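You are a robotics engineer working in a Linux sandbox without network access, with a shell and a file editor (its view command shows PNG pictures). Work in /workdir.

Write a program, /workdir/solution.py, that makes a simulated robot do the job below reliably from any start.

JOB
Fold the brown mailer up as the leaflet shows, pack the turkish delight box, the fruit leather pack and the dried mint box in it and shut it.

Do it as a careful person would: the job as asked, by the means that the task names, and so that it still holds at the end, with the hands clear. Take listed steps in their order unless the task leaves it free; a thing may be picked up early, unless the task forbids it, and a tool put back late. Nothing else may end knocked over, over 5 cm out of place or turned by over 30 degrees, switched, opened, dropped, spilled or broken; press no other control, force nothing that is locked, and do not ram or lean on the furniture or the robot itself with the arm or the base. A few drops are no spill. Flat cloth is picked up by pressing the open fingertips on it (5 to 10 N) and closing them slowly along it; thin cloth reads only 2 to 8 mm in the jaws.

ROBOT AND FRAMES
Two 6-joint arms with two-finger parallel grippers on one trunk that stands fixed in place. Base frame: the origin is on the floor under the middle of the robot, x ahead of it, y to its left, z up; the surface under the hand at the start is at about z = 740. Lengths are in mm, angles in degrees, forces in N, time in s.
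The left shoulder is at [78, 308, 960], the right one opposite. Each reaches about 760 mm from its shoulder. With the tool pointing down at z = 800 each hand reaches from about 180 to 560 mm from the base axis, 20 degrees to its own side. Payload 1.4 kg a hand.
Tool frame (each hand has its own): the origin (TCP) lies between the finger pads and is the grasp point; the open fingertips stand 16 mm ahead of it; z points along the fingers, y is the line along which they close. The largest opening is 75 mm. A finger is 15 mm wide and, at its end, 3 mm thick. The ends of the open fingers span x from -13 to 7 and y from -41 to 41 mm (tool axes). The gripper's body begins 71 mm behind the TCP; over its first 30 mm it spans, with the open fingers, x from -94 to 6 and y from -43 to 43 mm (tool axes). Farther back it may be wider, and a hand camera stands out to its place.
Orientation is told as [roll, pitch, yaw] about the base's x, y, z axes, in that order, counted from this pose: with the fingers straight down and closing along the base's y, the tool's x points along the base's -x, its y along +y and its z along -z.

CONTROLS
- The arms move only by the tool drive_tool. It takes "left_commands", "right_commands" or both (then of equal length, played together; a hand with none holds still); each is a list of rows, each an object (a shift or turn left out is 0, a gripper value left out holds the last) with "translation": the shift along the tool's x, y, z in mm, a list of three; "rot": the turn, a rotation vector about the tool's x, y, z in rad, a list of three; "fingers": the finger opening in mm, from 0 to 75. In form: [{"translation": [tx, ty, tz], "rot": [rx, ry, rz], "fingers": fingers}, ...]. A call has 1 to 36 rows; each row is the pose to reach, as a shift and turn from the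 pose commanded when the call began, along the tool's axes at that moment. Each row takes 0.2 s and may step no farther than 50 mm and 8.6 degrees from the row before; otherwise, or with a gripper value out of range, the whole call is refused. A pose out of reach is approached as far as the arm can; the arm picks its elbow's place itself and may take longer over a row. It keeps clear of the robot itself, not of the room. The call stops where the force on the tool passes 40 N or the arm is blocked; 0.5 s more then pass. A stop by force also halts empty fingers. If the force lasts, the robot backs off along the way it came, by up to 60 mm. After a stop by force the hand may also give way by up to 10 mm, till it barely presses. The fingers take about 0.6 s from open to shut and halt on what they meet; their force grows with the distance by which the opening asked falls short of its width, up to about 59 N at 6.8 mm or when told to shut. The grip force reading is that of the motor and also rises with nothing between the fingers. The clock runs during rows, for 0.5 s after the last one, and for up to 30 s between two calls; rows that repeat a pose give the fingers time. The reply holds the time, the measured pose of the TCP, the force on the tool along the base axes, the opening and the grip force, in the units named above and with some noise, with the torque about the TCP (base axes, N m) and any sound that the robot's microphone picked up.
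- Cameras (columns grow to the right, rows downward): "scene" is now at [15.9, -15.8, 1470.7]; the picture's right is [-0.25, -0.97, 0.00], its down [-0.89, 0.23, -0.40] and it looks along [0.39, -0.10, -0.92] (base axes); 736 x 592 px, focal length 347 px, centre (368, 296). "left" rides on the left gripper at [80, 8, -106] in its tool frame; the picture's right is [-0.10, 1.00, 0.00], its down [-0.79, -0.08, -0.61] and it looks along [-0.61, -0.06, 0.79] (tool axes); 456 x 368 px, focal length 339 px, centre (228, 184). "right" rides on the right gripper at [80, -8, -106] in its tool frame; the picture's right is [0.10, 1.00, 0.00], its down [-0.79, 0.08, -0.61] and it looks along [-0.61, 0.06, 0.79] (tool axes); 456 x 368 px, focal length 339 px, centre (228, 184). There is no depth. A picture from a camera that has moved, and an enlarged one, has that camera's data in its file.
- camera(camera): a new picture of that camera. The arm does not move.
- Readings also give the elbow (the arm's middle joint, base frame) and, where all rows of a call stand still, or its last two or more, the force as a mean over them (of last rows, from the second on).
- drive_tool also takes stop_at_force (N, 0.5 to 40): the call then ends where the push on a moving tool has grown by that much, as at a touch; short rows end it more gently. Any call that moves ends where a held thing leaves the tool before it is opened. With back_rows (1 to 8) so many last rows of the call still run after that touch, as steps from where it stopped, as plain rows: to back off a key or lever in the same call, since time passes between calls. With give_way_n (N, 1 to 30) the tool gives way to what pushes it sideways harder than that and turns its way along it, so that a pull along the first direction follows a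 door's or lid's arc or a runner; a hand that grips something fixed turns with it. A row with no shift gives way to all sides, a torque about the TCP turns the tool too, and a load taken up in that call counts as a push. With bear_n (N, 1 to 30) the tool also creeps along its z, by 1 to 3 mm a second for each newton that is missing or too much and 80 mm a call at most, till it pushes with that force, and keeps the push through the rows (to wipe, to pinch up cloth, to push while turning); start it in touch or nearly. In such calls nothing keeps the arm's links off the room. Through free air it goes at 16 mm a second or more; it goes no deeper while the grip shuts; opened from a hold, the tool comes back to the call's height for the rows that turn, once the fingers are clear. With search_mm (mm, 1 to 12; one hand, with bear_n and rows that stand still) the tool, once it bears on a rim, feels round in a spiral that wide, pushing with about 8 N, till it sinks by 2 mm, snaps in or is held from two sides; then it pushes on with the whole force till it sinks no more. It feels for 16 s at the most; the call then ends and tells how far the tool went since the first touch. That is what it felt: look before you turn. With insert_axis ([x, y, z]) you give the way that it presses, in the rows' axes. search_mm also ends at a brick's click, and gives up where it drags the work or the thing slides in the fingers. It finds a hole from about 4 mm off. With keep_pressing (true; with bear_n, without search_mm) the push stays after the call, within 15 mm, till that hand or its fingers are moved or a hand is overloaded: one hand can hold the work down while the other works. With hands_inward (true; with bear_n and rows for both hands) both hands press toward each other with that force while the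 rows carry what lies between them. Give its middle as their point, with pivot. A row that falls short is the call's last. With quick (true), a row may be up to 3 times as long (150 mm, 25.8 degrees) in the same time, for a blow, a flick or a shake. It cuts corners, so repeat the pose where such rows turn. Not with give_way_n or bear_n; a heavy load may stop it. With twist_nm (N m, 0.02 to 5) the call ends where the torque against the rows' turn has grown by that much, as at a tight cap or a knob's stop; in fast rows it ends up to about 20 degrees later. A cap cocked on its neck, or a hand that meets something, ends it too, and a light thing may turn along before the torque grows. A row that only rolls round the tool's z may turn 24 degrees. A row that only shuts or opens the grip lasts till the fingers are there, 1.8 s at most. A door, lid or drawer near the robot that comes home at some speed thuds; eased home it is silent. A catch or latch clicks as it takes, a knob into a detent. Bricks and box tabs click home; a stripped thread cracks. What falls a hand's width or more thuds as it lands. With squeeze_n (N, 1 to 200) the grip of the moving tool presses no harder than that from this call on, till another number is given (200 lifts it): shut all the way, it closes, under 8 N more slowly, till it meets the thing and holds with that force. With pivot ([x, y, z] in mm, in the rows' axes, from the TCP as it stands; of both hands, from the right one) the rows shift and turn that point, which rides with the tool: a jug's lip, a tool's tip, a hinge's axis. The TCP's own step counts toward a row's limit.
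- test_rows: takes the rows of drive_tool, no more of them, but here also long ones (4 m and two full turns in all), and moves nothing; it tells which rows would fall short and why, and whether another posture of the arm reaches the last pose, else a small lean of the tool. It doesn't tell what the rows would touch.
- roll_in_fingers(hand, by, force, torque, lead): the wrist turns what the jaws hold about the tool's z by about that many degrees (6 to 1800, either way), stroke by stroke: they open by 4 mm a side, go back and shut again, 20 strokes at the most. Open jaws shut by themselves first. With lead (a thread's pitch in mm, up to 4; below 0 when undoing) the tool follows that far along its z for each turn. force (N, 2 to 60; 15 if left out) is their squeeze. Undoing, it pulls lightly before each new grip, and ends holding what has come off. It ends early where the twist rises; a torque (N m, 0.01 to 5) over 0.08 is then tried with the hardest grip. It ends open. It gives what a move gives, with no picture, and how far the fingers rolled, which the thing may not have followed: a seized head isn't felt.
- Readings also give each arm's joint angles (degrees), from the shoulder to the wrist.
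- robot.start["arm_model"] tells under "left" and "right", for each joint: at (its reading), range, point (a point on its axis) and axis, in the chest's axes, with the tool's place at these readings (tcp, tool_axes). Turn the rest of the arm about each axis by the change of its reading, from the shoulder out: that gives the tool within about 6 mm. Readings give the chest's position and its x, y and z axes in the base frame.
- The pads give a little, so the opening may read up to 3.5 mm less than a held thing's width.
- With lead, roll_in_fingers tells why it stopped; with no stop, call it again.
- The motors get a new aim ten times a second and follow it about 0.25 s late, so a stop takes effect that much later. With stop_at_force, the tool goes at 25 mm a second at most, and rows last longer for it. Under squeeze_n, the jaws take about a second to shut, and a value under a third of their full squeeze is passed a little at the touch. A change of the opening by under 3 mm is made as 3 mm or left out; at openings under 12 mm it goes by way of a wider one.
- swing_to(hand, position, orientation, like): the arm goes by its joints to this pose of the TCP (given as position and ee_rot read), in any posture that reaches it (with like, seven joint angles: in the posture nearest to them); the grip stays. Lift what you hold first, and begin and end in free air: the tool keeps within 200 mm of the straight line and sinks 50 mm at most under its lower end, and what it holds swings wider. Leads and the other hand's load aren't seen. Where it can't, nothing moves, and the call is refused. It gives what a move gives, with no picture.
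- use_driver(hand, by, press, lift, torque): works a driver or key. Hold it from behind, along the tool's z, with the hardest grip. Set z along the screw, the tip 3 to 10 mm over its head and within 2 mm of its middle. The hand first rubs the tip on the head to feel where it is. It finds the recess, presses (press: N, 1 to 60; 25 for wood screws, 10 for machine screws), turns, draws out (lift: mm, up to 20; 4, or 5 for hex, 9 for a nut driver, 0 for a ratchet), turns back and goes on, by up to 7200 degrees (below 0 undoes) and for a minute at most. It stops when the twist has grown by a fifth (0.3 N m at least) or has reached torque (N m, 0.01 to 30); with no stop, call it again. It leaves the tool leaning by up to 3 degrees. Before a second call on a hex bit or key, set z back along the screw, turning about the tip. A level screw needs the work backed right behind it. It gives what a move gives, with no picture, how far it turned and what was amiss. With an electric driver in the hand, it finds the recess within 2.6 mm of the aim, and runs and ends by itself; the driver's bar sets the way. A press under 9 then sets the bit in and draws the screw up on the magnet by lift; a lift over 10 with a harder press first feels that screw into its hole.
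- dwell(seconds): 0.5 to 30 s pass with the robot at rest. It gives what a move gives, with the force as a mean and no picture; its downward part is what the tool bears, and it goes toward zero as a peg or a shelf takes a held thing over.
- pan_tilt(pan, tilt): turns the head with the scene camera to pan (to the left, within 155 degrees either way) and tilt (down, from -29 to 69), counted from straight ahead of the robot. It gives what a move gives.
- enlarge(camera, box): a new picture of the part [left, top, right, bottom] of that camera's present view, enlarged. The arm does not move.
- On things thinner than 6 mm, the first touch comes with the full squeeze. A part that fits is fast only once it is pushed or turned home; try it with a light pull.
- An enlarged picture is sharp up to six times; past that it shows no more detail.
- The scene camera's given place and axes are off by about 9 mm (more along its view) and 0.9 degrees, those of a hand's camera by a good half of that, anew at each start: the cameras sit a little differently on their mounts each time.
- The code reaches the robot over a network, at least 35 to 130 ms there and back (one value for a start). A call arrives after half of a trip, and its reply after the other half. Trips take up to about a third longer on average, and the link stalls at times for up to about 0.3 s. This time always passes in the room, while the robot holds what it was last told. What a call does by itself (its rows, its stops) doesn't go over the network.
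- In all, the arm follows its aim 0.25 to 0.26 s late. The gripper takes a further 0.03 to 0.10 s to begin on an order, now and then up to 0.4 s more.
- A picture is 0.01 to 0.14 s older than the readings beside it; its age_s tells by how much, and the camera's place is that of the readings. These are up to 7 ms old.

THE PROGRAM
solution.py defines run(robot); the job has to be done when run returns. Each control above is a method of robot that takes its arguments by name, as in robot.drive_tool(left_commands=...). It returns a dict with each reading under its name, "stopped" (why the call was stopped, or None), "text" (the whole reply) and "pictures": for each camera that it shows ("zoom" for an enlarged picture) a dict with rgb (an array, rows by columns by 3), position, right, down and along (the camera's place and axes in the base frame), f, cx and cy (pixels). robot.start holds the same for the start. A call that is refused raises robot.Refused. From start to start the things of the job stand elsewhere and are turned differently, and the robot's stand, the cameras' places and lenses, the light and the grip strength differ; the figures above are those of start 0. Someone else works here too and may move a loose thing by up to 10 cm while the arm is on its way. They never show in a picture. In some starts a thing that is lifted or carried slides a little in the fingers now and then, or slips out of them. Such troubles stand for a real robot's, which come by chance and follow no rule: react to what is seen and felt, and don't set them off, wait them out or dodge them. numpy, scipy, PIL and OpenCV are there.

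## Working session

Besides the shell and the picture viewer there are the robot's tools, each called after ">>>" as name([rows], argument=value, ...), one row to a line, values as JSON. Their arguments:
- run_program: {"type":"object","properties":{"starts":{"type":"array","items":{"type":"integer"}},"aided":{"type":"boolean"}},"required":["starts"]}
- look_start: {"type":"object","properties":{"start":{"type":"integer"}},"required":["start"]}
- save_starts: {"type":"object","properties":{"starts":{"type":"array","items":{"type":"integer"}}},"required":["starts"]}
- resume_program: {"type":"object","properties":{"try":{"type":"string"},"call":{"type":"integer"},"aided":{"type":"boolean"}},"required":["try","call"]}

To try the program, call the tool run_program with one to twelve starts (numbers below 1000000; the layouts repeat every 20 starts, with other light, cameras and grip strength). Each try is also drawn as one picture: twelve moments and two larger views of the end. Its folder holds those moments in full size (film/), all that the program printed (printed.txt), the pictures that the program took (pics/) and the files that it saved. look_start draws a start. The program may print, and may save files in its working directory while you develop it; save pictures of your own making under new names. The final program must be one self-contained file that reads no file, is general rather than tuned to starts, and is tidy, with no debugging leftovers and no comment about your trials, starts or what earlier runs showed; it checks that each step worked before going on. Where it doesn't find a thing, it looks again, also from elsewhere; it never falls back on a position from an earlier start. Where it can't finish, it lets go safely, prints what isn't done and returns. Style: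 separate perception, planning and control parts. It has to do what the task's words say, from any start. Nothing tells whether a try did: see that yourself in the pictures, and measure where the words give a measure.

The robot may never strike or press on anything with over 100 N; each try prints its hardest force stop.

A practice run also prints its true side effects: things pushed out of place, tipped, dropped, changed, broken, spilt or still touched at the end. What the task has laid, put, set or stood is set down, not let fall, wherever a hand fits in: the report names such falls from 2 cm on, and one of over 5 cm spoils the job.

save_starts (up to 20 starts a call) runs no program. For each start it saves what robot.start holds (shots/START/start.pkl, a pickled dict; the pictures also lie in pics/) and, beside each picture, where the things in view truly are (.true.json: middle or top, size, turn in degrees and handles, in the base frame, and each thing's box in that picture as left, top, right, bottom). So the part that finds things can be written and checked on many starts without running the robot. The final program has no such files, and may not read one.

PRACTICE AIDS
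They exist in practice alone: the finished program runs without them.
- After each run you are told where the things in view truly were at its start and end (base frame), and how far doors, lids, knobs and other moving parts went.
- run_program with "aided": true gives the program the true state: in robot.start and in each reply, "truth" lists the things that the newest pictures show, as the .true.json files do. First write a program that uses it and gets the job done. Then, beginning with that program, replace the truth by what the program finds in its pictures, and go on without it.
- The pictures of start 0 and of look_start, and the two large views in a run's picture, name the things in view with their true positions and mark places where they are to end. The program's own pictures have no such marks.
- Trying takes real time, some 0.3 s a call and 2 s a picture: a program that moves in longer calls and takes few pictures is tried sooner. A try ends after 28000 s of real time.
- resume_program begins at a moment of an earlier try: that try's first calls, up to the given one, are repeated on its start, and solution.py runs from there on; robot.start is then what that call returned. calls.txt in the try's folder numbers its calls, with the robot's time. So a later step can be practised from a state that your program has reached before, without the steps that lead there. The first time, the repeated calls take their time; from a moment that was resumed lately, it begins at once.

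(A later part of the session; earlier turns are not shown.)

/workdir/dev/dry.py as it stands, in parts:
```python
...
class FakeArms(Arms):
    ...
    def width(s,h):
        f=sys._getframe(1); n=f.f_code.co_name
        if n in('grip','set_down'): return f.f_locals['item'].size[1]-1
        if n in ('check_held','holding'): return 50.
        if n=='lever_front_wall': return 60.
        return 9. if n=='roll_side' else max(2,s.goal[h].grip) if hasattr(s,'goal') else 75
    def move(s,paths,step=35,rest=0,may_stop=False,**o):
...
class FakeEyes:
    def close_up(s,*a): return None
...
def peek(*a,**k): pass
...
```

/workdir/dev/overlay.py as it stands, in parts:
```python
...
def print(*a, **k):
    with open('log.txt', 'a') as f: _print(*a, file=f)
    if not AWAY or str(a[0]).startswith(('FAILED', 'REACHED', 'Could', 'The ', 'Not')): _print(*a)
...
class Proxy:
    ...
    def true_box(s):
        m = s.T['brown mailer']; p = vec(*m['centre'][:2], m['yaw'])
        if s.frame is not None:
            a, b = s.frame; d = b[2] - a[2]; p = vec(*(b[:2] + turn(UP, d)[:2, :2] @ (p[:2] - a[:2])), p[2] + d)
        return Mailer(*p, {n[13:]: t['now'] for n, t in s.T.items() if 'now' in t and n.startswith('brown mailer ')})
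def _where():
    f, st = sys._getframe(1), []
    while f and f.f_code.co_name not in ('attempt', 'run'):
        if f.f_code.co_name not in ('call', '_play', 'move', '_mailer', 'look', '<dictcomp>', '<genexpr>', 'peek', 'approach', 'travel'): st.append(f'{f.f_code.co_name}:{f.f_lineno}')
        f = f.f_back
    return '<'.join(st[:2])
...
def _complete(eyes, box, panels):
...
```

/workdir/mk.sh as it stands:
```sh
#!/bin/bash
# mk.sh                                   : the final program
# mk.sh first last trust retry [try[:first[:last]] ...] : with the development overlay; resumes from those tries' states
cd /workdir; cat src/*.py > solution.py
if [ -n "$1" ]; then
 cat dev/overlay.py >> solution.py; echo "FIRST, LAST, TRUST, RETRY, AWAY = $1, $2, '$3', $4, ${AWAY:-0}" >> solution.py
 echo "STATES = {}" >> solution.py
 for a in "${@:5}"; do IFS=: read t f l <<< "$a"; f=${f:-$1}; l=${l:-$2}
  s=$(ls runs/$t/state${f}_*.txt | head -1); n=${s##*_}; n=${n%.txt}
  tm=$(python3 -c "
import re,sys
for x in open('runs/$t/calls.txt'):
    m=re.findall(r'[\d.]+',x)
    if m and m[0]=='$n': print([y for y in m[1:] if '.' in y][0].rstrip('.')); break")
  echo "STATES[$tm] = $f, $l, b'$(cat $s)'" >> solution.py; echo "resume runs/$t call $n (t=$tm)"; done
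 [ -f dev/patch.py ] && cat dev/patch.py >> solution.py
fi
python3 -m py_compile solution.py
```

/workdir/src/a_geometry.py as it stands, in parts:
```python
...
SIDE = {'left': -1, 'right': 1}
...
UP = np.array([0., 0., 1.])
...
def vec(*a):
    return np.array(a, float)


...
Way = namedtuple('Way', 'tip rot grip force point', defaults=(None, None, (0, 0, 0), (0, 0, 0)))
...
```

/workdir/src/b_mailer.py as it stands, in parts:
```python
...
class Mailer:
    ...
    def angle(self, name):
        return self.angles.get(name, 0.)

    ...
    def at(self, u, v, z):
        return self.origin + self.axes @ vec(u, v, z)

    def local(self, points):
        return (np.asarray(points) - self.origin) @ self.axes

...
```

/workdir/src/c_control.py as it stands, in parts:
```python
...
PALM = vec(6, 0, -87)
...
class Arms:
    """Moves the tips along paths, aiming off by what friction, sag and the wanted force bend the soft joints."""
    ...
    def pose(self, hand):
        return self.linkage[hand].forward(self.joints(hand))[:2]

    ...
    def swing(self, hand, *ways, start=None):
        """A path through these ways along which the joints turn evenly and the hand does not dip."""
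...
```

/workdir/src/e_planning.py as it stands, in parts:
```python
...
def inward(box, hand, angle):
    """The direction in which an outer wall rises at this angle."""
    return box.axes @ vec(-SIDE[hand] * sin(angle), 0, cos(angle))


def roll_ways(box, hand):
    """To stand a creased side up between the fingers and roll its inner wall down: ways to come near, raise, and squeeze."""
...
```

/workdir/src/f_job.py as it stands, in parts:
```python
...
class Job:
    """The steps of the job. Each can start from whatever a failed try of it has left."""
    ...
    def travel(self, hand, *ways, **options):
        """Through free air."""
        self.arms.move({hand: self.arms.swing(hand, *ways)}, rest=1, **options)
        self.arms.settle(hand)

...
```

```bash
cd /workdir && cat dev/overlay.py; echo -----; cat dev/watch.py; echo -----; cat dev/trace.py; ls runs/106_start113 | head -40 | tr '\n' ' '
```

```text
# ---------------------------------------------------------------- development overlay
import pickle, zlib, base64, sys, time, traceback
np.set_printoptions(precision=1, suppress=True, linewidth=200)
_print = print
def print(*a, **k):
    with open('log.txt', 'a') as f: _print(*a, file=f)
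    if not AWAY or str(a[0]).startswith(('FAILED', 'REACHED', 'Could', 'The ', 'Not')): _print(*a)
def _enc(o):
    if isinstance(o, View): return ('View', dict(place=o.place, axes=o.axes, f=o.f, centre=o.centre, light=np.zeros(o.light.shape, np.uint8)))
    if isinstance(o, Mailer): return ('Mailer', (*o.pose, o.angles, o.origin[2] - TABLE))
    if isinstance(o, Proxy): return ('robot', None)
    if isinstance(o, tuple) and hasattr(o, '_fields'): return ('nt', type(o).__name__, [_enc(x) for x in o])
    if isinstance(o, (Job, Arms, Eyes, Table, Linkage)): return ('obj', type(o).__name__, {k: _enc(v) for k, v in vars(o).items() if k != 'reading' and not (isinstance(o, Eyes) and k == 'arms')})
    if isinstance(o, dict): return ('dict', {k: _enc(v) for k, v in o.items()})
    if isinstance(o, (list, tuple)): return (type(o).__name__, [_enc(x) for x in o])
    return ('raw', o)
def _dec(e, robot):
    k = e[0]
    if k == 'View': v = View.__new__(View); vars(v).update(e[1]); return v
    if k == 'Mailer': return Mailer(*e[1])
    if k == 'robot': return robot
    if k == 'nt':
        o = globals()[e[1]](*[_dec(x, robot) for x in e[2]])
        return [i for i in ITEMS if i.name == o.name][0] if e[1] == 'Item' else o
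    if k == 'obj': c = globals()[e[1]]; o = c.__new__(c); vars(o).update({n: _dec(v, robot) for n, v in e[2].items()}); return o
    if k == 'dict': return {n: _dec(v, robot) for n, v in e[1].items()}
    if k in ('list', 'tuple'): return {'list': list, 'tuple': tuple}[k](_dec(x, robot) for x in e[1])
    return e[1]
class Proxy:
    def __init__(s, robot):
        s._r, s.start, s.Refused, s.n, s.T, s.new, s.pic, s.frame, s.time, s.npic = robot, robot.start, robot.Refused, 0, {}, {}, None, None, robot.start['time_s'], 0
        s.note(robot.start)
    def note(s, r):
        s.time = r.get('time_s', s.time)
        if r.get('pictures'):
            s.new = {t['name']: t for t in r.get('truth', [])}; s.T.update(s.new)
    def __getattr__(s, name):
        def call(**k):
            s.n += 1; r = getattr(s._r, name)(**k); s.note(r)
            if name in ('camera', 'enlarge'): s.pic = list(r['pictures'].values())[0]
            if r.get('stopped'): print('   STOP', s.n, _where(), r['stopped'][:110])
            for h in re.findall('(?:left|right) hand out of reach.*', r.get('text', '')): print('   SHORT', s.n, _where(), h[:5], h[58:150])
            for h in re.findall('heard:.*', r.get('text', '')): print('   ', s.n, h[:60])
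            return r
        return call
    def true_box(s):
        m = s.T['brown mailer']; p = vec(*m['centre'][:2], m['yaw'])
        if s.frame is not None:
            a, b = s.frame; d = b[2] - a[2]; p = vec(*(b[:2] + turn(UP, d)[:2, :2] @ (p[:2] - a[:2])), p[2] + d)
        return Mailer(*p, {n[13:]: t['now'] for n, t in s.T.items() if 'now' in t and n.startswith('brown mailer ')})
def _where():
    f, st = sys._getframe(1), []
    while f and f.f_code.co_name not in ('attempt', 'run'):
        if f.f_code.co_name not in ('call', '_play', 'move', '_mailer', 'look', '<dictcomp>', '<genexpr>', 'peek', 'approach', 'travel'): st.append(f'{f.f_code.co_name}:{f.f_lineno}')
        f = f.f_back
    return '<'.join(st[:2])
def _short(n): return {'front wall': 'F', 'back wall': 'B', 'lid': 'lid', 'tuck flap': 'tuck'}.get(n) or ''.join(w[0] for w in n.split())
def _record(eyes, box, panels, tag):
    R = eyes.robot; p = R.pic; R.npic += 1
    pickle.dump(dict(pic={**p, 'rgb': cv2.imencode('.png', np.asarray(p['rgb'], np.uint8))[1]}, turn=eyes.head_turn, shift=eyes.head_shift, box=_enc(box), panels=panels, tag=tag,
                     truth=_enc(R.true_box()) if R.T else None, fresh=[n[13:] for n in R.new], tilt=R.T and R.T['brown mailer']['tilt'], goals=_enc({h: (*eyes.arms.pose(h), eyes.arms.width(h)) for h in HANDS}),
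                     linkage=_enc(eyes.arms.linkage)), open(f'look{R.n:04d}.pkl', 'wb'))
def _complete(eyes, box, panels):
    R = eyes.robot
    if not R.T: return
    pic, new = R.pic, dict(R.new)
    for _ in range(2):
        stale = [n for n in panels if n != 'base' and 'brown mailer ' + n not in new]
        if not stale: break
        eyes.close_up(R.true_box().on(stale[0], PANELS[stale[0]].outline.mean(0)), 14); new.update(R.new)
    R.pic, R.new = pic, new
_mailer0, _level0 = Eyes.mailer, Eyes.level_head
def _mailer(self, box, panels, rivals=(), loose=False):
    R = self.robot; t0 = time.process_time(); found = None
    if TRUST == 'truth' and R.T:
        self.close_up(box.at(0, 10, 90) if box.angle('back wall') > 45 else box.at(0, 70, 0), 250 if box.angle('back wall') > 45 else 300)
    else:
        try: found = _mailer0(self, box, panels, rivals, loose)
        except Failure:
            if not R.T or TRUST == 'vision': _record(self, box, panels, _where()); raise
    _complete(self, box, panels)
    _record(self, box, panels, _where())
    if not R.T:
        print(f'  [{R.n}]', _where(), found.pose, *[f'{_short(n)}={found.angle(n):.0f}' for n in panels]); return found
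    T = R.true_box(); stale = [n for n in PANELS if 'brown mailer ' + n not in R.new]
    T = T.bent({n: (found or box).angle(n) for n in stale}); A = {n: T.angle(n) for n in panels}
    if 'lid' in A and 'back wall' not in A: A['lid'] += T.angle('back wall') - box.angle('back wall')
    true = box.put(T.pose).bent(A); note = ''
    if found is not None:
        e = found.pose - true.pose; ea = {n: found.angle(n) - true.angle(n) for n in panels}
        bad = found.distance(true) > 6 or any(abs(v) > 8 for v in ea.values())
        note = f"{'BAD' if bad else 'err'} {e} " + ' '.join(f'{_short(n)}{v:+.0f}' for n, v in ea.items())
        if bad and TRUST == 'check': found = None
    elif TRUST != 'truth': note = 'UNSEEN'
    print(f'  [{R.n}]', _where(), T.pose, f"t{R.T['brown mailer']['tilt']}", *[f'{_short(n)}={T.angle(n):.0f}' + '?' * (n in stale) for n in PANELS if n in panels or abs(T.angle(n) - box.angle(n)) > 7], note)
    return found or true
def _level(self, box):
    R = self.robot; box = _level0(self, box)
    if R.T:
        m = R.T['brown mailer']; R.frame = vec(*m['centre'][:2], m['yaw']), box.pose; print('  head', self.head_turn, self.head_shift, 'frame', box.pose - R.frame[0], box.pose)
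    return box
Eyes.mailer, Eyes.level_head = _mailer, _level
def peek(job, tag='', *panels, hand=None):
    R = job.eyes.robot; box = job.box
    job.eyes.close_up(box.at(0, 10, 70), 200); _complete(job.eyes, box, panels); T = R.true_box()
    print(f'   ({R.n})', tag, T.pose - box.pose, f"t{R.T['brown mailer']['tilt']}", *[f'{_short(n)}={T.angle(n):.0f}' + '?' * ('brown mailer ' + n not in R.new) for n in panels],
          *[f"{h[0]}{T.local(job.arms.pose(h)[0])} e{T.axes.T @ (job.arms.pose(h)[0] - job.arms.goal[h].tip)} w{job.arms.width(h):.1f} f{T.axes.T @ job.arms.reading[h + '_force']}" for h in ([hand] if hand else [])])
def run(robot):
    global FIRST, LAST
    R = Proxy(robot)
    if STATES:
        FIRST, LAST, STATE = STATES[min(STATES, key=lambda t: abs(t - robot.start['time_s']))]
        e, R.n, R.frame, T = pickle.loads(zlib.decompress(base64.b64decode(STATE))); R.T = {**T, **R.T}
        job = _dec(e, R); job.eyes.arms = job.arms; job.arms.reading = robot.start; job.eyes.robot = R
    else: job = Job(R)
    steps = job.steps()
    try:
        for i in range(FIRST, LAST + 1):
            print(f'{i} {steps[i][0]} t={R.time:.0f}')
            if RETRY: ok = job.attempt(steps[i])
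            else:
                try: steps[i][1](*steps[i][2]); ok = True
                except Failure as f: print('FAILED', f, _where(), [f'{x.name}:{x.lineno}' for x in traceback.extract_tb(f.__traceback__)[1:4]]); ok = False
            if not ok: break
            job.arms.wait(.5)
            open(f'state{i + 1}_{R.n}.txt', 'wb').write(base64.b64encode(zlib.compress(pickle.dumps((_enc(job), R.n, R.frame, R.T)))))
            if i == 0:
                pickle.dump((job.table._inside, job.table._free, job.box.pose, job.items), open('table.pkl', 'wb')); print('  places', *[p.pose for p in job.places if isinstance(p, Mailer)], *job.items.values())
            if i == 3:
                for h in HANDS: print('  ', h, len(job.eyes.sightings[h]), job.arms.linkage[h].zero, job.arms.linkage[h].shoulder - job.arms.nominal[h].shoulder, job.eyes.mount_turn[h])
        else: print('REACHED', LAST, f't={R.time:.0f}')
        if job.box is not None and LAST > 0: job.eyes.close_up(job.box.at(0, 10, 60), 220)
    finally:
        pass
-----
# peek after every move inside the named steps
WATCH = {'shut_lid': lambda L: ('lid', 'tuck flap', 'left lid wing', 'right lid wing'),
         'lock_side': lambda L: [L['hand'] + n for n in (' outer wall', ' wall top', ' inner wall', ' front ear', ' back ear')] + ['back wall', 'front wall']}
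_move0 = Arms.move
def _move(self, paths, *a, **k):
    f = sys._getframe(1)
    try: _move0(self, paths, *a, **k)
    finally:
        if f.f_code.co_name in WATCH:
            L = f.f_locals; peek(L['self'], f.f_lineno, *WATCH[f.f_code.co_name](L), hand=L.get('hand'))
Arms.move = _move
OFF = vec(-5, 0, 0)
_look0 = Job.look
def _look(self, *a, **k):
    box = _look0(self, *a, **k); self.box = box.put(box.pose + OFF); return self.box
Job.look = _look
-----
_take0 = Arms._take
def _take(self, r):
    _take0(self, r); f = sys._getframe(1)
    while f and f.f_code.co_name not in TRACE: f = f.f_back
    if f and f is sys._getframe(3 if sys._getframe(1).f_code.co_name == '_play' else 2):
        h = f.f_locals['hand']; B = f.f_locals['self'].box
        print('    ', self.robot.n, f.f_lineno, B.local(self.pose(h)[0]), f"w{self.width(h):.1f} g{r[h + '_gripper_force']}", B.axes.T @ r[h + '_force'], (r['stopped'] or '')[:70])
Arms._take = _take
calls.txt film film.png log.txt look0080.pkl look0091.pkl look0147.pkl look0153.pkl look0161.pkl look0174.pkl look0176.pkl look0178.pkl look0205.pkl look0208.pkl look0210.pkl look0218.pkl look0232.pkl look0236.pkl look0238.pkl look0240.pkl look0248.pkl look0262.pkl look0278.pkl look0282.pkl look0284.pkl look0301.pkl look0310.pkl look0326.pkl look0342.pkl look0358.pkl look0374.pkl look0394.pkl look0409.pkl look0424.pkl pics printed.txt solution.py state10_279.txt state1_12.txt state2_75.txt 
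```

```bash
cd /workdir && cat src/b_mailer.py; sed -n 1,30p src/c_control.py
```

```text
# ================================================================ the mailer

CARD = 3.
Panel = namedtuple('Panel', 'parent hinge out outline')


def _panels():
    """The blank laid flat: u to the right, v toward the lid. Each panel turns up about its hinge."""
    def mirrored(half):
        return half + [(-u, v) for u, v in half[::-1]]
    table = {
        'base': (None, (0, 0), (0, 0), mirrored([(93.4, -56.5), (93.4, 56.5)])),
        'front wall': ('base', (0, -56.5), (0, -1), mirrored([(90, -56.5), (90, -121.5)])),
        'back wall': ('base', (0, 56.5), (0, 1), mirrored([(90, 56.5), (90, 121.5)])),
        'lid': ('back wall', (0, 121.5), (0, 1), mirrored([(81.7, 121.5), (81.7, 231.8)])),
        'tuck flap': ('lid', (0, 231.8), (0, 1), mirrored([(77.2, 231.8), (77.2, 271), (71.5, 285), (57, 291)]))}
    ear = [(90, 120), (118, 117.6), (142.2, 103.8), (142.2, 63.5), (138.4, 59.6), (90, 59.5)]
    wing = [(81.7, 124.4), (90, 125.6), (99.6, 129.7), (110, 136.8), (118.7, 145.6), (127.5, 156.8), (137, 170.3),
            (137, 205), (81.7, 224.4)]
    for hand, s in SIDE.items():
        for name, parent, hinge, outline in (
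                (' front ear', 'front wall', 90, [(u, -v) for u, v in ear]),
                (' back ear', 'back wall', 90, ear),
                (' lid wing', 'lid', 81.7, wing),
                (' outer wall', 'base', 93.4, [(93.4, -58), (158.3, -58), (158.3, 58), (93.4, 58)]),
                (' wall top', hand + ' outer wall', 158.3, [(158.3, -56), (165.2, -56), (165.2, 56), (158.3, 56)]),
                (' inner wall', hand + ' wall top', 165.2, [(165.2, -54), (227.5, -50.7), (227.5, 50.7), (165.2, 54)])):
            table[hand + name] = (parent, (s * hinge, 0), (s, 0), [(s * u, v) for u, v in outline])
    return {name: Panel(parent, vec(*hinge, 0), vec(*out, 0), np.array([(u, v, 0) for u, v in outline], float))
            for name, (parent, hinge, out, outline) in table.items()}


PANELS = _panels()


def side_angles(hand, outer, top, inner):
    return {hand + ' outer wall': outer, hand + ' wall top': top, hand + ' inner wall': inner}


def sprung_back(angle):
    """Where a crease comes to rest after it was held at this angle for some seconds."""
    return .635 * (angle - 12)


class Mailer:
    """Where the middle of the base lies, how it is turned, and how far each crease is bent."""

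    def __init__(self, x, y, yaw, angles=None, lift=0.):
        self.origin, self.yaw, self.angles = vec(x, y, TABLE + lift), yaw, dict(angles or {})
        self.axes = turn(UP, yaw)
        self._places = {'base': (self.axes, self.origin + CARD / 2 * UP)}

    @property
    def pose(self):
        return vec(*self.origin[:2], self.yaw)

    def angle(self, name):
        return self.angles.get(name, 0.)

    def bent(self, angles):
        return Mailer(*self.pose, {**self.angles, **angles}, self.origin[2] - TABLE)

    def put(self, pose, lift=0.):
        return Mailer(*pose, self.angles, lift)

    def towards(self, other, count):
        """States that lead evenly from this one to another."""
        return [Mailer(*(self.pose + t * (other.pose - self.pose)),
                       {name: self.angle(name) + t * (other.angle(name) - self.angle(name)) for name in PANELS})
                for t in np.arange(1, count + 1) / count]

    def distance(self, other):
        """How far the corners of the base lie from those of another state."""
        return np.linalg.norm(self.origin - other.origin) + 110 * np.radians(abs(wrapped(self.yaw - other.yaw)))

    def place(self, name):
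        """Rotation and shift that take a flat panel, with z counted from its middle layer, to its present place."""
        if name not in self._places:
            panel = PANELS[name]
            rot, shift = self.place(panel.parent)
            fold = turn(cross(panel.out, UP), self.angle(name))
            self._places[name] = rot @ fold, shift + rot @ (panel.hinge - fold @ panel.hinge)
        return self._places[name]

    def on(self, name, points):
        rot, shift = self.place(name)
        return np.asarray(points, float) @ rot.T + shift

    def at(self, u, v, z):
        return self.origin + self.axes @ vec(u, v, z)

    def local(self, points):
        return (np.asarray(points) - self.origin) @ self.axes

    def tool(self, along, camera_side):
        return self.axes @ tool_axes(along, camera_side)

    def way(self, place, rot=None, grip=None, force=(0, 0, 0), point=(0, 0, 0)):
        return Way(self.at(*place), rot, grip, self.axes @ vec(*force), point)


# =================================================================== control

UPPER_ARM, FOREARM, WRIST_LINK, ELBOW_BEND = 264., 252.2, 74., 13.76
TIP = vec(0, 0, 16)                                    # from the TCP, in tool axes
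WRIST = vec(-44.1, 0, -182.3)                          # from the tip, as are the next two
PALM = vec(6, 0, -87)
HULL = np.array([(x, y, z) for x, z in ((-94, -87), (-94, -110), (6, -87)) for y in (-43, 43)]
                + [(98, 0, -118), (-75, 0, -210), (-10, 0, -210), (0, 0, 0)], float)
POINTING_DOWN = np.diag([-1., 1., -1.])
JOINT_RANGE = np.array([[-148, 173], [-88, 118], [24, 175], [-88, 88], [2, 178], [-118, 118]], float)
JOINT_STIFFNESS = vec(80, 80, 80, 11, 11, 11)          # N m / rad
JOINT_FRICTION = vec(.3, .65, .45, .4, .4, .1)         # degrees by which a motor trails its command
JOINT_PLAY = vec(.16, 0, 0, .06, .03, 0)               # degrees by which a link trails its motor
LONGEST_LEAD = 80                                      # mm that the command may run ahead of the tool


class Linkage:
    """The geometry of one arm. Its errors are those of the six joints' zeros and of the shoulder's place."""

    def __init__(self, hand, errors=np.zeros(9)):
        self.hand, self.zero = hand, errors[:6]
        self.shoulder = vec(60, -300 * SIDE[hand], 960) + errors[6:9]

    def inverse(self, tip, rot):
        """The motor angles for a pose, or None out of reach."""
        s, z = SIDE[self.hand], rot[:, 2]
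        wrist = tip + rot @ WRIST - self.shoulder
        swing = np.degrees(np.arctan2(wrist[1], wrist[0]))
        out, across = vec(cos(swing), sin(swing), 0), vec(-sin(swing), cos(swing), 0)
```

```bash
cd /workdir && cat > dev/patch.py <<'EOF'
def _pk(self, hand, tag):
    s = self.arms.sounds
    peek(self, tag + ' ' + s[7:], *[hand + n for n in (' outer wall', ' wall top', ' inner wall', ' front ear', ' back ear')], 'back wall', hand=hand)
def roll_side(self, hand):
    near, rise, squeeze = roll_ways(self.box, hand)
    self.travel(hand, *near, squeeze_n=200)
    self.arms.move({hand: rise}, step=12)
    _pk(self, hand, 'rise')
    self.arms.move({hand: squeeze}, step=8, rest=8)
    _pk(self, hand, 'squeeze')
    tip, rot = self.arms.pose(hand)
    self.arms.move({hand: [Way(tip, rot, 13), Way(tip - 7 * UP, rot, 13, -8 * UP, PALM)]}, step=5, rest=2)
    _pk(self, hand, '8')
    for press, grip in ((14, 13), (14, 0), (23, 0), (28, 0), (32, 0)):
        self.arms.move({hand: [Way(self.arms.pose(hand)[0], rot, grip, -press * UP, PALM)]}, step=10, rest=5, may_stop=True, squeeze_n=3)
        _pk(self, hand, f'{press},{grip}')
    tip = self.arms.pose(hand)[0]
    for push in (3, 6, 9, 0):
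        self.arms.move({hand: [Way(tip, rot, 0, -30 * UP + push * inward(self.box, hand, 90), PALM)]}, step=10, rest=5, may_stop=True)
        _pk(self, hand, f'in {push}')
    raise SystemExit
Job.roll_side = roll_side
_run1 = run
def run(robot):
    try: _run1(robot)
    except SystemExit: pass
EOF
./mk.sh 10 10 vision 0 106_start113
```

```text
resume runs/106_start113 call 279 (t=628.9)
```

>>> resume_program(try="106_start113", call=279, aided=true)

```text
start 113: the program ran to its end; ended at 726 s after 61 calls; force stops 1, the hardest at 40 N; side effects: parcel left back ear is still touched; parcel right inner is still touched; picture: runs/107_start113/film.png
truly, at the start (base frame, mm): brown mailer middle [373.0, -182.0, 741.0], turned -115.0 degrees; turkish delight box middle [459.0, 100.0, 751.0], turned 171.0 degrees; brown mailer inside top [377.0, -183.0, 743.0], turned -115.0 degrees; fruit leather pack middle [582.0, 67.0, 749.0], turned 169.0 degrees; dried mint box middle [275.0, 69.0, 749.0], turned -59.0 degrees; brown mailer front wall middle [293.0, -145.0, 741.0], turned to 0.0 degrees (shut 90.0, open 0.0); brown mailer right outer wall middle [321.0, -296.0, 741.0], turned to -0.0 degrees (shut 90.0, open 0.0); brown mailer right front ear middle [246.0, -250.0, 741.0], turned to -0.0 degrees (shut 90.0, open 0.0); brown mailer back wall middle [454.0, -219.0, 741.0], turned to -0.0 degrees (shut 90.0, open 0.0); brown mailer right wall top middle [306.0, -329.0, 741.0], turned to 0.0 degrees (shut 90.0, open 0.0); brown mailer right back ear middle [405.0, -323.0, 741.0], turned to 0.0 degrees (shut 90.0, open 0.0); brown mailer left front ear middle [342.0, -41.0, 741.0], turned to -0.0 degrees (shut 90.0, open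 0.0); brown mailer right inner wall middle [291.0, -361.0, 741.0], turned to 0.0 degrees (shut 90.0, open 0.0); brown mailer left inner wall middle [456.0, -3.0, 741.0], turned to 0.0 degrees (shut 90.0, open 0.0); brown mailer left outer wall middle [426.0, -67.0, 741.0], turned to -0.0 degrees (shut 90.0, open 0.0); brown mailer left wall top middle [441.0, -35.0, 741.0], turned to 0.0 degrees (shut 90.0, open 0.0)
truly, at the end (base frame, mm): brown mailer middle [346.0, -2.0, 741.0], turned -103.0 degrees; turkish delight box middle [477.0, 382.0, 751.0], turned 92.0 degrees; brown mailer inside top [350.0, -3.0, 743.0], turned -103.0 degrees; fruit leather pack middle [294.0, 440.0, 749.0], turned 152.0 degrees; dried mint box middle [397.0, 381.0, 749.0], turned -88.0 degrees; brown mailer left back ear middle [398.0, 73.0, 774.0], turned to 101.8 degrees (shut 90.0, open 0.0); brown mailer right inner wall middle [311.0, -154.0, 773.0], turned to 101.0 degrees (shut 90.0, open 0.0); brown mailer right wall top middle [310.0, -160.0, 742.0], turned to 4.9 degrees (shut 90.0, open 0.0); brown mailer right outer wall middle [318.0, -125.0, 741.0], turned to -0.0 degrees (shut 90.0, open 0.0); brown mailer right back ear middle [358.0, -105.0, 774.0], turned to 71.4 degrees (shut 90.0, open 0.0); brown mailer left front ear middle [332.0, 98.0, 775.0], turned to 80.5 degrees (shut 90.0, open 0.0); brown mailer left outer wall middle [374.0, 121.0, 742.0], turned to 0.0 degrees (shut 90.0, open 0.0); brown mailer left lid wing middle [433.0, 87.0, 861.0], turned to 1.3 degrees (shut 90.0, open 0.0); brown mailer right front ear middle [290.0, -86.0, 775.0], turned to 80.8 degrees (shut 90.0, open 0.0); brown mailer back wall middle [403.0, -15.0, 774.0], turned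 to 85.5 degrees (shut 90.0, open 0.0); brown mailer left wall top middle [381.0, 156.0, 742.0], turned to 0.1 degrees (shut 90.0, open 0.0)
truly, parts that move: brown mailer front wall turns from 90 (shut) to 0 (open) degrees: 0 at the start, 0 to 146.4 on the way, 85.7 at the end; brown mailer right outer wall turns from 90 (shut) to 0 (open) degrees: -0 at the start, -0.7 to 90.4 on the way, -0 at the end; brown mailer right front ear turns from 90 (shut) to 0 (open) degrees: -0 at the start, -23 to 138.1 on the way, 80.8 at the end; brown mailer back wall turns from 90 (shut) to 0 (open) degrees: -0 at the start, -11.8 to 85.8 on the way, 85.5 at the end; brown mailer right wall top turns from 90 (shut) to 0 (open) degrees: 0 at the start, -0.4 to 15 on the way, 4.9 at the end; brown mailer right back ear turns from 90 (shut) to 0 (open) degrees: 0 at the start, 0 to 122.7 on the way, 71.4 at the end; brown mailer left front ear turns from 90 (shut) to 0 (open) degrees: -0 at the start, -23 to 137.8 on the way, 80.5 at the end; brown mailer right inner wall turns from 90 (shut) to 0 (open) degrees: 0 at the start, -0.1 to 107.6 on the way, 101 at the end
raise_back_wall:1755 [348.9  -8.4 -91.1] t0 F=86 riw=24 err [ 0.5 -0.3  0.1] F-1
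  [284] pin:1416<raise_back_wall:1756 [348.9  -8.4 -91.1] t0 riw=24 err [ 0.4 -0.4  0.1] 
  [301] raise_back_wall:1777<lock_side:1808 [348.9  -7.4 -92.1] t0 lid=0 tuck=0? riw=24 err [ 1.  -1.   0.5] lid+1 tuck+0
   (306) rise  [8.  8.  2.5] t0 row=90 rwt=3 riw=19 rfe=82? rbe=90 B=84? r[73.4 44.5 90.7] e[-8.  23.9 28.6] w50.2 f[ 2.  -1.3  2.5]
   (310) squeeze  [12.   5.9  0.5] t1 row=90 rwt=10 riw=23 rfe=82? rbe=90 B=84? r[75.2 49.2 85.4] e[-21.1  29.9  51.9] w35.0 f[ 3.1 -2.3 18.4]
   (314) 8  [ 8.   8.  -1.5] t0 row=90 rwt=6 riw=25 rfe=82? rbe=90 B=84? r[74.1 52.9 86.2] e[-1.1 -3.   7.9] w33.3 f[ 1.1 -6.7 15.9]
   (318) 14,13  [ 8.   8.  -1.5] t0 row=78 rwt=10 riw=38 rfe=87 rbe=88 B=84? r[87.1 51.2 83. ] e[12.9 -1.7 -3.2] w34.3 f[0.7 2.6 6.7]
   (322) 14,0  [ 7.   9.  -2.5] t0 row=57 rwt=15 riw=56 rfe=83 rbe=85 B=84? r[109.4  49.3  72.5] e[ 22.3  -4.5 -10.5] w34.3 f[0.7 0.6 4.3]
   STOP 323 roll_side:2081<lock_side:1813 stopped in row 8 (right hand): the held thing left the tool; the commanded pose is now the measured one
   (325) 23,0  [-6.  12.  -8.5] t0 row=12 rwt=11 riw=89 rfe=81 rbe=71 B=86 r[157.2  30.5  21. ] e[ 52.8 -43.3 -51.5] w33.3 f[0.4 0.1 2. ]
   SHORT 326 roll_side:2081<lock_side:1813 right  row 4 (row 4: the arm would meet the robot's body; short by 11.0 mm and 0.0 degrees)
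   (328) 28,0  [ -8.   13.  -10.5] t0 row=2 rwt=13 riw=91 rfe=81 rbe=71 B=86 r[162.3  32.8  12.1] e[0. 0. 0.] w33.7 f[ 0.4 -1.4  1.4]
   SHORT 329 roll_side:2081<lock_side:1813 right  row 3 (row 3: the arm would meet the robot's body; short by 3.0 mm and 0.0 degrees)
   (331) 32,0  [-10.   14.  -10.5] t0 row=0 rwt=10 riw=91 rfe=81 rbe=71 B=86 r[167.3  33.1  11.8] e[0. 0. 0.] w34.3 f[-0.3 -0.2  0.2]
   (333) in 3  [-11.   14.  -11.5] t0 row=-0 rwt=-0 riw=107 rfe=81 rbe=71 B=86 r[155.2  37.   13.5] e[-11.3   0.    1.6] w34.6 f[-0.6 -1.1 24.5]
   (335) in 6  [-11.   14.  -11.5] t0 row=-0 rwt=-0 riw=107 rfe=81 rbe=71 B=86 r[152.4  37.9  15.6] e[-14.1   1.    3.7] w34.6 f[ 1.  -1.1 24.4]
   (337) in 9  [-11.   14.  -11.5] t0 row=-0 rwt=-0 riw=108 rfe=81 rbe=71 B=86 r[149.8  39.5  16.9] e[-16.6   2.5   5. ] w35.0 f[ 2.  -1.9 22.7]
   SHORT 338 roll_side:2085<lock_side:1813 right  row 4 (row 4: the arm would meet the robot's body; short by 5.0 mm and 1.0 degrees)
   (340) in 0  [-11.   14.  -11.5] t0 row=-0 rwt=5 riw=101 rfe=81 rbe=71 B=86 r[149.3  42.5  22.4] e[0. 0. 0.] w34.3 f[ 0.6 -0.3  1.1]
```

```bash
cd /workdir && ls runs/107_start113/pics | tr '\n' ' ' | cut -c1-1500; sed -n 1,40p dev/load.py
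```

```text
329_zoom.json 329_zoom.png 332_zoom.json 332_zoom.png 348_zoom.json 348_zoom.png 349_zoom.json 349_zoom.png 350_zoom.json 350_zoom.png 353_zoom.json 353_zoom.png 354_zoom.json 354_zoom.png 355_zoom.json 355_zoom.png 357_zoom.json 357_zoom.png 358_zoom.json 358_zoom.png 359_zoom.json 359_zoom.png 361_zoom.json 361_zoom.png 362_zoom.json 362_zoom.png 363_zoom.json 363_zoom.png 365_zoom.json 365_zoom.png 366_zoom.json 366_zoom.png 367_zoom.json 367_zoom.png 369_zoom.json 369_zoom.png 370_zoom.json 370_zoom.png 371_zoom.json 371_zoom.png 374_zoom.json 374_zoom.png 377_zoom.json 377_zoom.png 380_zoom.json 380_zoom.png 383_zoom.json 383_zoom.png 385_zoom.json 385_zoom.png 387_zoom.json 387_zoom.png 390_zoom.json 390_zoom.png 
import glob,pickle,json,sys,time
for _f in sorted(glob.glob('/workdir/src/*.py')): exec(compile(open(_f).read(),_f,'exec'))
np.set_printoptions(precision=1, suppress=True, linewidth=200)
def tile(ims,cols,size=None,name='/workdir/tmp/a.png'):
    size=size or ims[0].shape[1::-1]
    ims=[cv2.resize(np.ascontiguousarray(i).astype(np.uint8),size,interpolation=cv2.INTER_AREA) for i in ims]; ims+=[ims[0]*0]*(-len(ims)%cols)
    cv2.imwrite(name,np.vstack([np.hstack(ims[i:i+cols]) for i in range(0,len(ims),cols)])[:,:,::-1])
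def draw(view,box):
    im=view.rgb.astype(np.uint8).copy(); im[view.clear==0]//=2; o=Outline(view,box)
    for p,t,g in zip(o.pixels(view,box),o.on_table,o.groove): cv2.circle(im,(int(p[0]*8),int(p[1]*8)),10,(0,0,255) if g else (255,0,0) if t else (0,255,0),-1,cv2.LINE_AA,3)
    return im
def shot(k):
    return pickle.load(open(f'/workdir/shots/{k}/start.pkl','rb')),{t['name']:t for t in json.load(open(f'/workdir/shots/{k}/pics/000_scene.true.json'))['things']}
```

```bash
cd /workdir && cat > tmp/t.py <<'EOF'
import sys,cv2,numpy as np
d=sys.argv[1]; cols=int(sys.argv[2]); ims=[cv2.imread(f'/workdir/runs/{d}/pics/{int(n):03d}_zoom.png') for n in sys.argv[3:]]
w=1300//cols; ims=[cv2.resize(i,(w,int(w*i.shape[0]/i.shape[1])),interpolation=cv2.INTER_AREA) for i in ims]; ims=[cv2.resize(i,ims[0].shape[1::-1]) for i in ims]; ims+=[ims[0]*0]*(-len(ims)%cols)
cv2.imwrite('/workdir/tmp/a.png',np.vstack([np.hstack(ims[i:i+cols]) for i in range(0,len(ims),cols)]))
EOF
python3 tmp/t.py 107_start113 2 350 353 357 365
```

```text
(no output)
```

View /workdir/tmp/a.png

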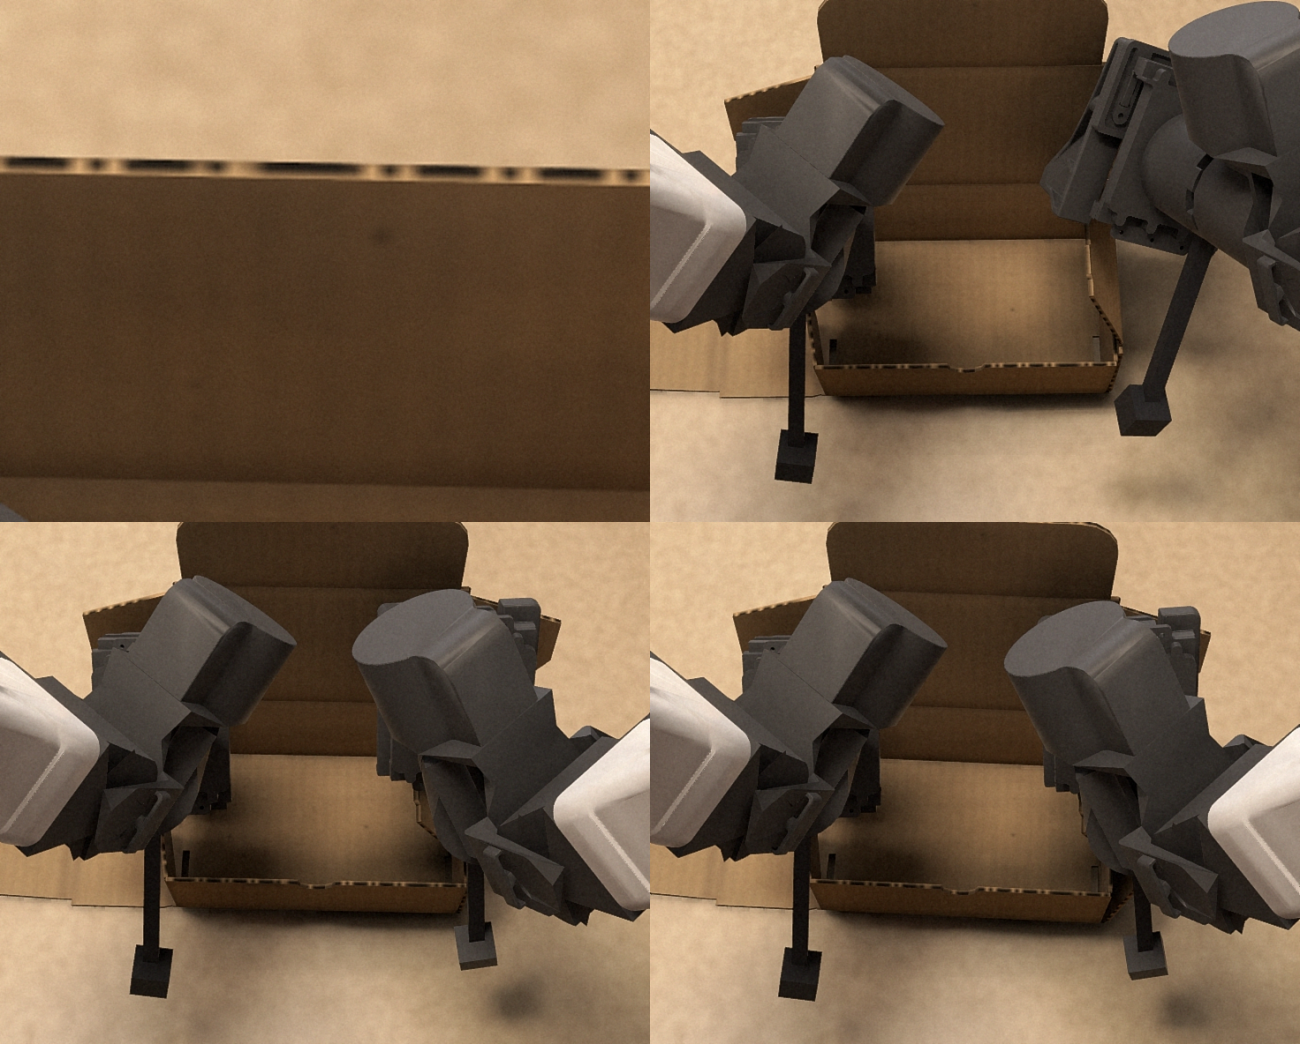

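```bash
cd /workdir && cat > dev/rolltrace.py <<'EOF'
def _pk(self, hand, tag):
    R = self.eyes.robot; box = self.box; s = self.arms.sounds
    names = [hand + n for n in (' outer wall', ' wall top', ' inner wall', ' front ear', ' back ear')]
    self.eyes.close_up(box.at(0, 10, 70), 200); _complete(self.eyes, box, names[:3]); T = R.true_box()
    tip, rot = self.arms.pose(hand); w = self.arms.width(hand); S = vec(SIDE[hand], 1, 1)
    f = sorted([T.local(tip + d * w / 2 * rot[:, 1]) * S for d in (-1, 1)], key=lambda p: p[0] - p[2])
    print(f'  {tag:8s}', np.round(T.pose - box.pose).astype(int), f"t{R.T['brown mailer']['tilt']}", '/'.join(f'{T.angle(n):.0f}' + '?' * ('brown mailer ' + n not in R.new) for n in names),
          'in', np.round(f[0]).astype(int), 'out', np.round(f[1]).astype(int), 'e', np.round(S * (T.axes.T @ (tip - self.arms.goal[hand].tip))).astype(int), f'w{w:.1f}', 'f', np.round(S * (T.axes.T @ self.arms.reading[hand + '_force'])).astype(int), s[7:])
_run1 = run
def run(robot):
    try: _run1(robot)
    except SystemExit: pass
EOF
(cat dev/rolltrace.py; cat <<'EOF'
def roll_side(self, hand):
    near, rise, squeeze = roll_ways(self.box, hand)
    print(self.box.angles)
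    self.travel(hand, *near, squeeze_n=200)
    _pk(self, hand, 'near')
    for w in rise:
        self.arms.move({hand: [w]}, step=12); _pk(self, hand, 'rise')
    raise SystemExit
Job.roll_side = roll_side
EOF
) > dev/patch.py; ./mk.sh 10 10 vision 0 106_start113
```

```text
resume runs/106_start113 call 279 (t=628.9)
```

>>> resume_program(try="106_start113", call=279, aided=true)

```text
start 113: the program ran to its end; ended at 698 s after 40 calls; force stops 0; side effects: parcel left back ear is still touched; parcel right roll is still touched; picture: runs/108_start113/film.png
truly, at the start (base frame, mm): brown mailer middle [373.0, -182.0, 741.0], turned -115.0 degrees; turkish delight box middle [459.0, 100.0, 751.0], turned 171.0 degrees; brown mailer inside top [377.0, -183.0, 743.0], turned -115.0 degrees; fruit leather pack middle [582.0, 67.0, 749.0], turned 169.0 degrees; dried mint box middle [275.0, 69.0, 749.0], turned -59.0 degrees; brown mailer front wall middle [293.0, -145.0, 741.0], turned to 0.0 degrees (shut 90.0, open 0.0); brown mailer right outer wall middle [321.0, -296.0, 741.0], turned to -0.0 degrees (shut 90.0, open 0.0); brown mailer right front ear middle [246.0, -250.0, 741.0], turned to -0.0 degrees (shut 90.0, open 0.0); brown mailer back wall middle [454.0, -219.0, 741.0], turned to -0.0 degrees (shut 90.0, open 0.0); brown mailer right wall top middle [306.0, -329.0, 741.0], turned to 0.0 degrees (shut 90.0, open 0.0); brown mailer right back ear middle [405.0, -323.0, 741.0], turned to 0.0 degrees (shut 90.0, open 0.0); brown mailer left front ear middle [342.0, -41.0, 741.0], turned to -0.0 degrees (shut 90.0, open 0.0); brown mailer right inner wall middle [291.0, -361.0, 741.0], turned to 0.0 degrees (shut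 90.0, open 0.0); brown mailer left inner wall middle [456.0, -3.0, 741.0], turned to 0.0 degrees (shut 90.0, open 0.0); brown mailer left outer wall middle [426.0, -67.0, 741.0], turned to -0.0 degrees (shut 90.0, open 0.0); brown mailer left wall top middle [441.0, -35.0, 741.0], turned to 0.0 degrees (shut 90.0, open 0.0)
truly, at the end (base frame, mm): brown mailer middle [365.0, -6.0, 741.0], turned -89.0 degrees; brown mailer inside top [369.0, -6.0, 743.0], turned -89.0 degrees; fruit leather pack middle [294.0, 440.0, 749.0], turned 152.0 degrees; dried mint box middle [397.0, 381.0, 749.0], turned -88.0 degrees; brown mailer right inner wall middle [367.0, -87.0, 843.0], turned to 19.4 degrees (shut 90.0, open 0.0); brown mailer right wall top middle [367.0, -99.0, 810.0], turned to 1.5 degrees (shut 90.0, open 0.0); brown mailer right lid wing middle [435.0, -111.0, 861.0], turned to 1.1 degrees (shut 90.0, open 0.0); brown mailer left front ear middle [327.0, 87.0, 775.0], turned to 80.5 degrees (shut 90.0, open 0.0); brown mailer right back ear middle [402.0, -95.0, 775.0], turned to 89.9 degrees (shut 90.0, open 0.0); brown mailer left outer wall middle [362.0, 120.0, 742.0], turned to 0.0 degrees (shut 90.0, open 0.0); brown mailer right outer wall middle [367.0, -99.0, 774.0], turned to 90.3 degrees (shut 90.0, open 0.0); brown mailer left lid wing middle [430.0, 101.0, 861.0], turned to 1.4 degrees (shut 90.0, open 0.0); brown mailer lid middle [433.0, -5.0, 861.0], turned to 0.3 degrees (shut 90.0, open 0.0); brown mailer right front ear middle [332.0, -97.0, 775.0], turned to 89.9 degrees (shut 90.0, open 0.0); brown mailer left wall top middle [361.0, 156.0, 742.0], turned to 0.1 degrees (shut 90.0, open 0.0); brown mailer back wall middle [425.0,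 -5.0, 774.0], turned to 84.5 degrees (shut 90.0, open 0.0)
truly, parts that move: brown mailer front wall turns from 90 (shut) to 0 (open) degrees: 0 at the start, 0 to 85.7 on the way, 85.7 at the end; brown mailer right outer wall turns from 90 (shut) to 0 (open) degrees: -0 at the start, -0 to 90.3 on the way, 90.3 at the end; brown mailer right front ear turns from 90 (shut) to 0 (open) degrees: -0 at the start, -0 to 89.9 on the way, 89.9 at the end; brown mailer back wall turns from 90 (shut) to 0 (open) degrees: -0 at the start, -0.2 to 84.5 on the way, 84.5 at the end; brown mailer right wall top turns from 90 (shut) to 0 (open) degrees: 0 at the start, 0 to 3.5 on the way, 1.5 at the end; brown mailer right back ear turns from 90 (shut) to 0 (open) degrees: 0 at the start, 0 to 89.9 on the way, 89.9 at the end; brown mailer left front ear turns from 90 (shut) to 0 (open) degrees: -0 at the start, -0 to 80.5 on the way, 80.5 at the end; brown mailer right inner wall turns from 90 (shut) to 0 (open) degrees: 0 at the start, 0 to 24.3 on the way, 19.4 at the end
10 lock the right side t=629
  [282] unhold:1412<raise_back_wall:1755 [347.9  -8.4 -91.1] t0 F=86 riw=24 err [ 1.3 -0.5  0. ] F-1
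  [284] pin:1416<raise_back_wall:1756 [347.9  -8.4 -91.1] t0 riw=24 err [ 1.2 -0.4  0. ] 
  [301] raise_back_wall:1777<lock_side:1808 [347.9  -7.4 -91.1] t0 lid=0 tuck=1? riw=24 err [ 1.4 -1.  -0.3] lid+0 tuck+0
{'base': np.float64(0.0), 'front wall': np.float64(84.99214671636102), 'back wall': 86, 'lid': np.float64(-1.5603266370468205), 'tuck flap': np.float64(1.2433621722806667), 'left front ear': np.float64(82.60821815949777), 'left back ear': 90, 'left lid wing': np.float64(0.0), 'left outer wall': np.float64(0.0), 'left wall top': np.float64(0.0), 'left inner wall': np.float64(0.0), 'right front ear': np.float64(82.31213519534792), 'right back ear': np.float64(73.8640935532462), 'right lid wing': np.float64(0.0), 'right outer wall': np.float64(42.959487367805565), 'right wall top': 5.4, 'right inner wall': np.float64(38.5582640105007)}
  near     [0 1 0] t0 28/2/23/82?/73 in [169  37  97] out [219  36  53] e [-3  5 -2] w66.3 f [ 0 -1  0] 
  rise     [0 1 0] t0 28/2/23/82?/73 in [137  39  94] out [178  40  42] e [0 8 1] w66.3 f [1 0 1] 
  rise     [ 9 10  3] t0 39/2/23/81/78 in [125  42  96] out [153  43  49] e [13 26 12] w54.1 f [ 6 -2  6] 
  rise     [ 9 10  3] t0 50/2/23/82/82 in [119  41 103] out [143  43  59] e [ 9 26 18] w49.8 f [ 7 -3  7] 
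  rise     [ 9 10  3] t0 62/2/21/84/84 in [103  41 109] out [132  44  68] e [ 3 25 24] w50.2 f [2 0 4] 
  rise     [ 9 10  3] t0 70/1/20/86/86 in [ 89  42 110] out [122  44  73] e [-1 26 26] w50.2 f [2 1 3] 
  rise     [ 9 10  3] t0 77/1/19/87/87 in [ 77  43 109] out [114  44  77] e [-3 25 28] w50.2 f [1 1 0] 
  rise     [ 9 10  2] t0 84/1/19/88/88 in [ 64  44 107] out [105  45  78] e [-7 24 28] w50.2 f [ 2  1 -1] 
  rise     [ 9 10  2] t0 90/2/19/90/90 in [ 52  42 102] out [96 42 79] e [-9 21 28] w50.2 f [2 0 3]
```

```bash
cd /workdir && grep -h "crease_side:174[0-9]" runs/105_*/log.txt runs/106_*/log.txt | grep -v "lock_side" | grep "[lr]iw=" | sed 's/lid=[^ ]* tuck=[^ ]*//; s/lid[+-][0-9]* tuck[+-][0-9]*//; s/crease_side:[0-9]*//' | cut -c1-130; grep -c . runs/106_start113/log.txt; sed -n '/^9 /,/^10 /p' runs/106_start113/log.txt
```

```text
  [279]  [351.6   0.4 -88.8] t0 row=49 riw=29 err [ 1.3  0.7 -0.6] row+0 riw-1
  [377]  [357.6   0.3 -90.8] t0  low=45? liw=36 rwt=79 riw=100 err [ 2.2 -0.5  0.1]  low+0 liw-1
  [282]  [325.9  91.2 -87.9] t0 row=49 riw=29 err [0.8 0.5 0.2] row+1 riw-0
  [278]  [347.9  -8.4 -91.1] t2 row=49 riw=24 BAD [ 2.5 -1.8  0.6] row-6 riw+14
  [294]  [335.2  -3.6 -90.2] t0 row=49 riw=29 err [ 0.2  1.4 -0.7] row-1 riw-1
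  [276]  [351.6   1.4 -89.2] t0 row=47 riw=36 err [ 0.1 -0.4  0.2] row-0 riw-1
  [406]  [350.6   1.4 -91.2] t0  low=36? liw=36 rwt=82 BAD [ 3.4 -1.  -0.1]  low+0 liw+15
  [282]  [322.4 -42.7 -92.1] t0 row=50 riw=23 BAD [-1.6  1.4 -0.6] row-9 riw+15
  [278]  [348.1  -4.8 -90.6] t1 row=49 riw=27 err [ 0.5 -0.9  0.5] row+2 riw-2
  [371]  [356.2   1.2 -91.6] t0  low=48? liw=32 rwt=78 riw=101 err [-0.2 -0.6  0.6]  low+0 liw-0
  [287]  [322.7 -43.1 -92.2] t0 row=49 riw=24 err [0.7 1.5 0. ] row-1 riw-1
  [385]  [352.8  -6.2 -91.2] t0  low=47? liw=36 rwt=80 riw=100 err [0.1 0.9 0.4]  low+0 liw-1
53
9 crease the right side t=593
   scoop 1 z 795.0 tilt 11 panel [  -2. -197.    5.] fresh anchor [-41.1 -49.1 110.1]
   scoop 3 z 797.0 tilt 12 panel [  -2. -197.    3.] fresh anchor [-40.  -48.8 111.9]
  [278] crease_side:1748 [347.9  -8.4 -91.1] t2 row=49 riw=24 BAD [ 2.5 -1.8  0.6] row-6 riw+14
10 lock the right side t=629
```

```bash
cd /workdir && (cat dev/rolltrace.py; cat <<'EOF'
_move0 = Arms.move
JOB = []
def _move(self, paths, *a, **k):
    _move0(self, paths, *a, **k)
    if 'right' in paths: _pk(JOB[0], 'right', _where()[:30])
Arms.move = _move
_ls = Job.lock_side
def lock_side(self, hand):
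    JOB.append(self); _pk(self, 'right', 'start'); _ls(self, hand)
Job.lock_side = lock_side
def roll_side(self, hand):
    near, rise, squeeze = roll_ways(self.box, hand)
    path = self.arms.swing(hand, *near)
    for w in path: self.arms.move({hand: [w]})
    raise SystemExit
Job.roll_side = roll_side
EOF
) > dev/patch.py; ./mk.sh 10 10 vision 0 106_start113
```

```text
resume runs/106_start113 call 279 (t=628.9)
```

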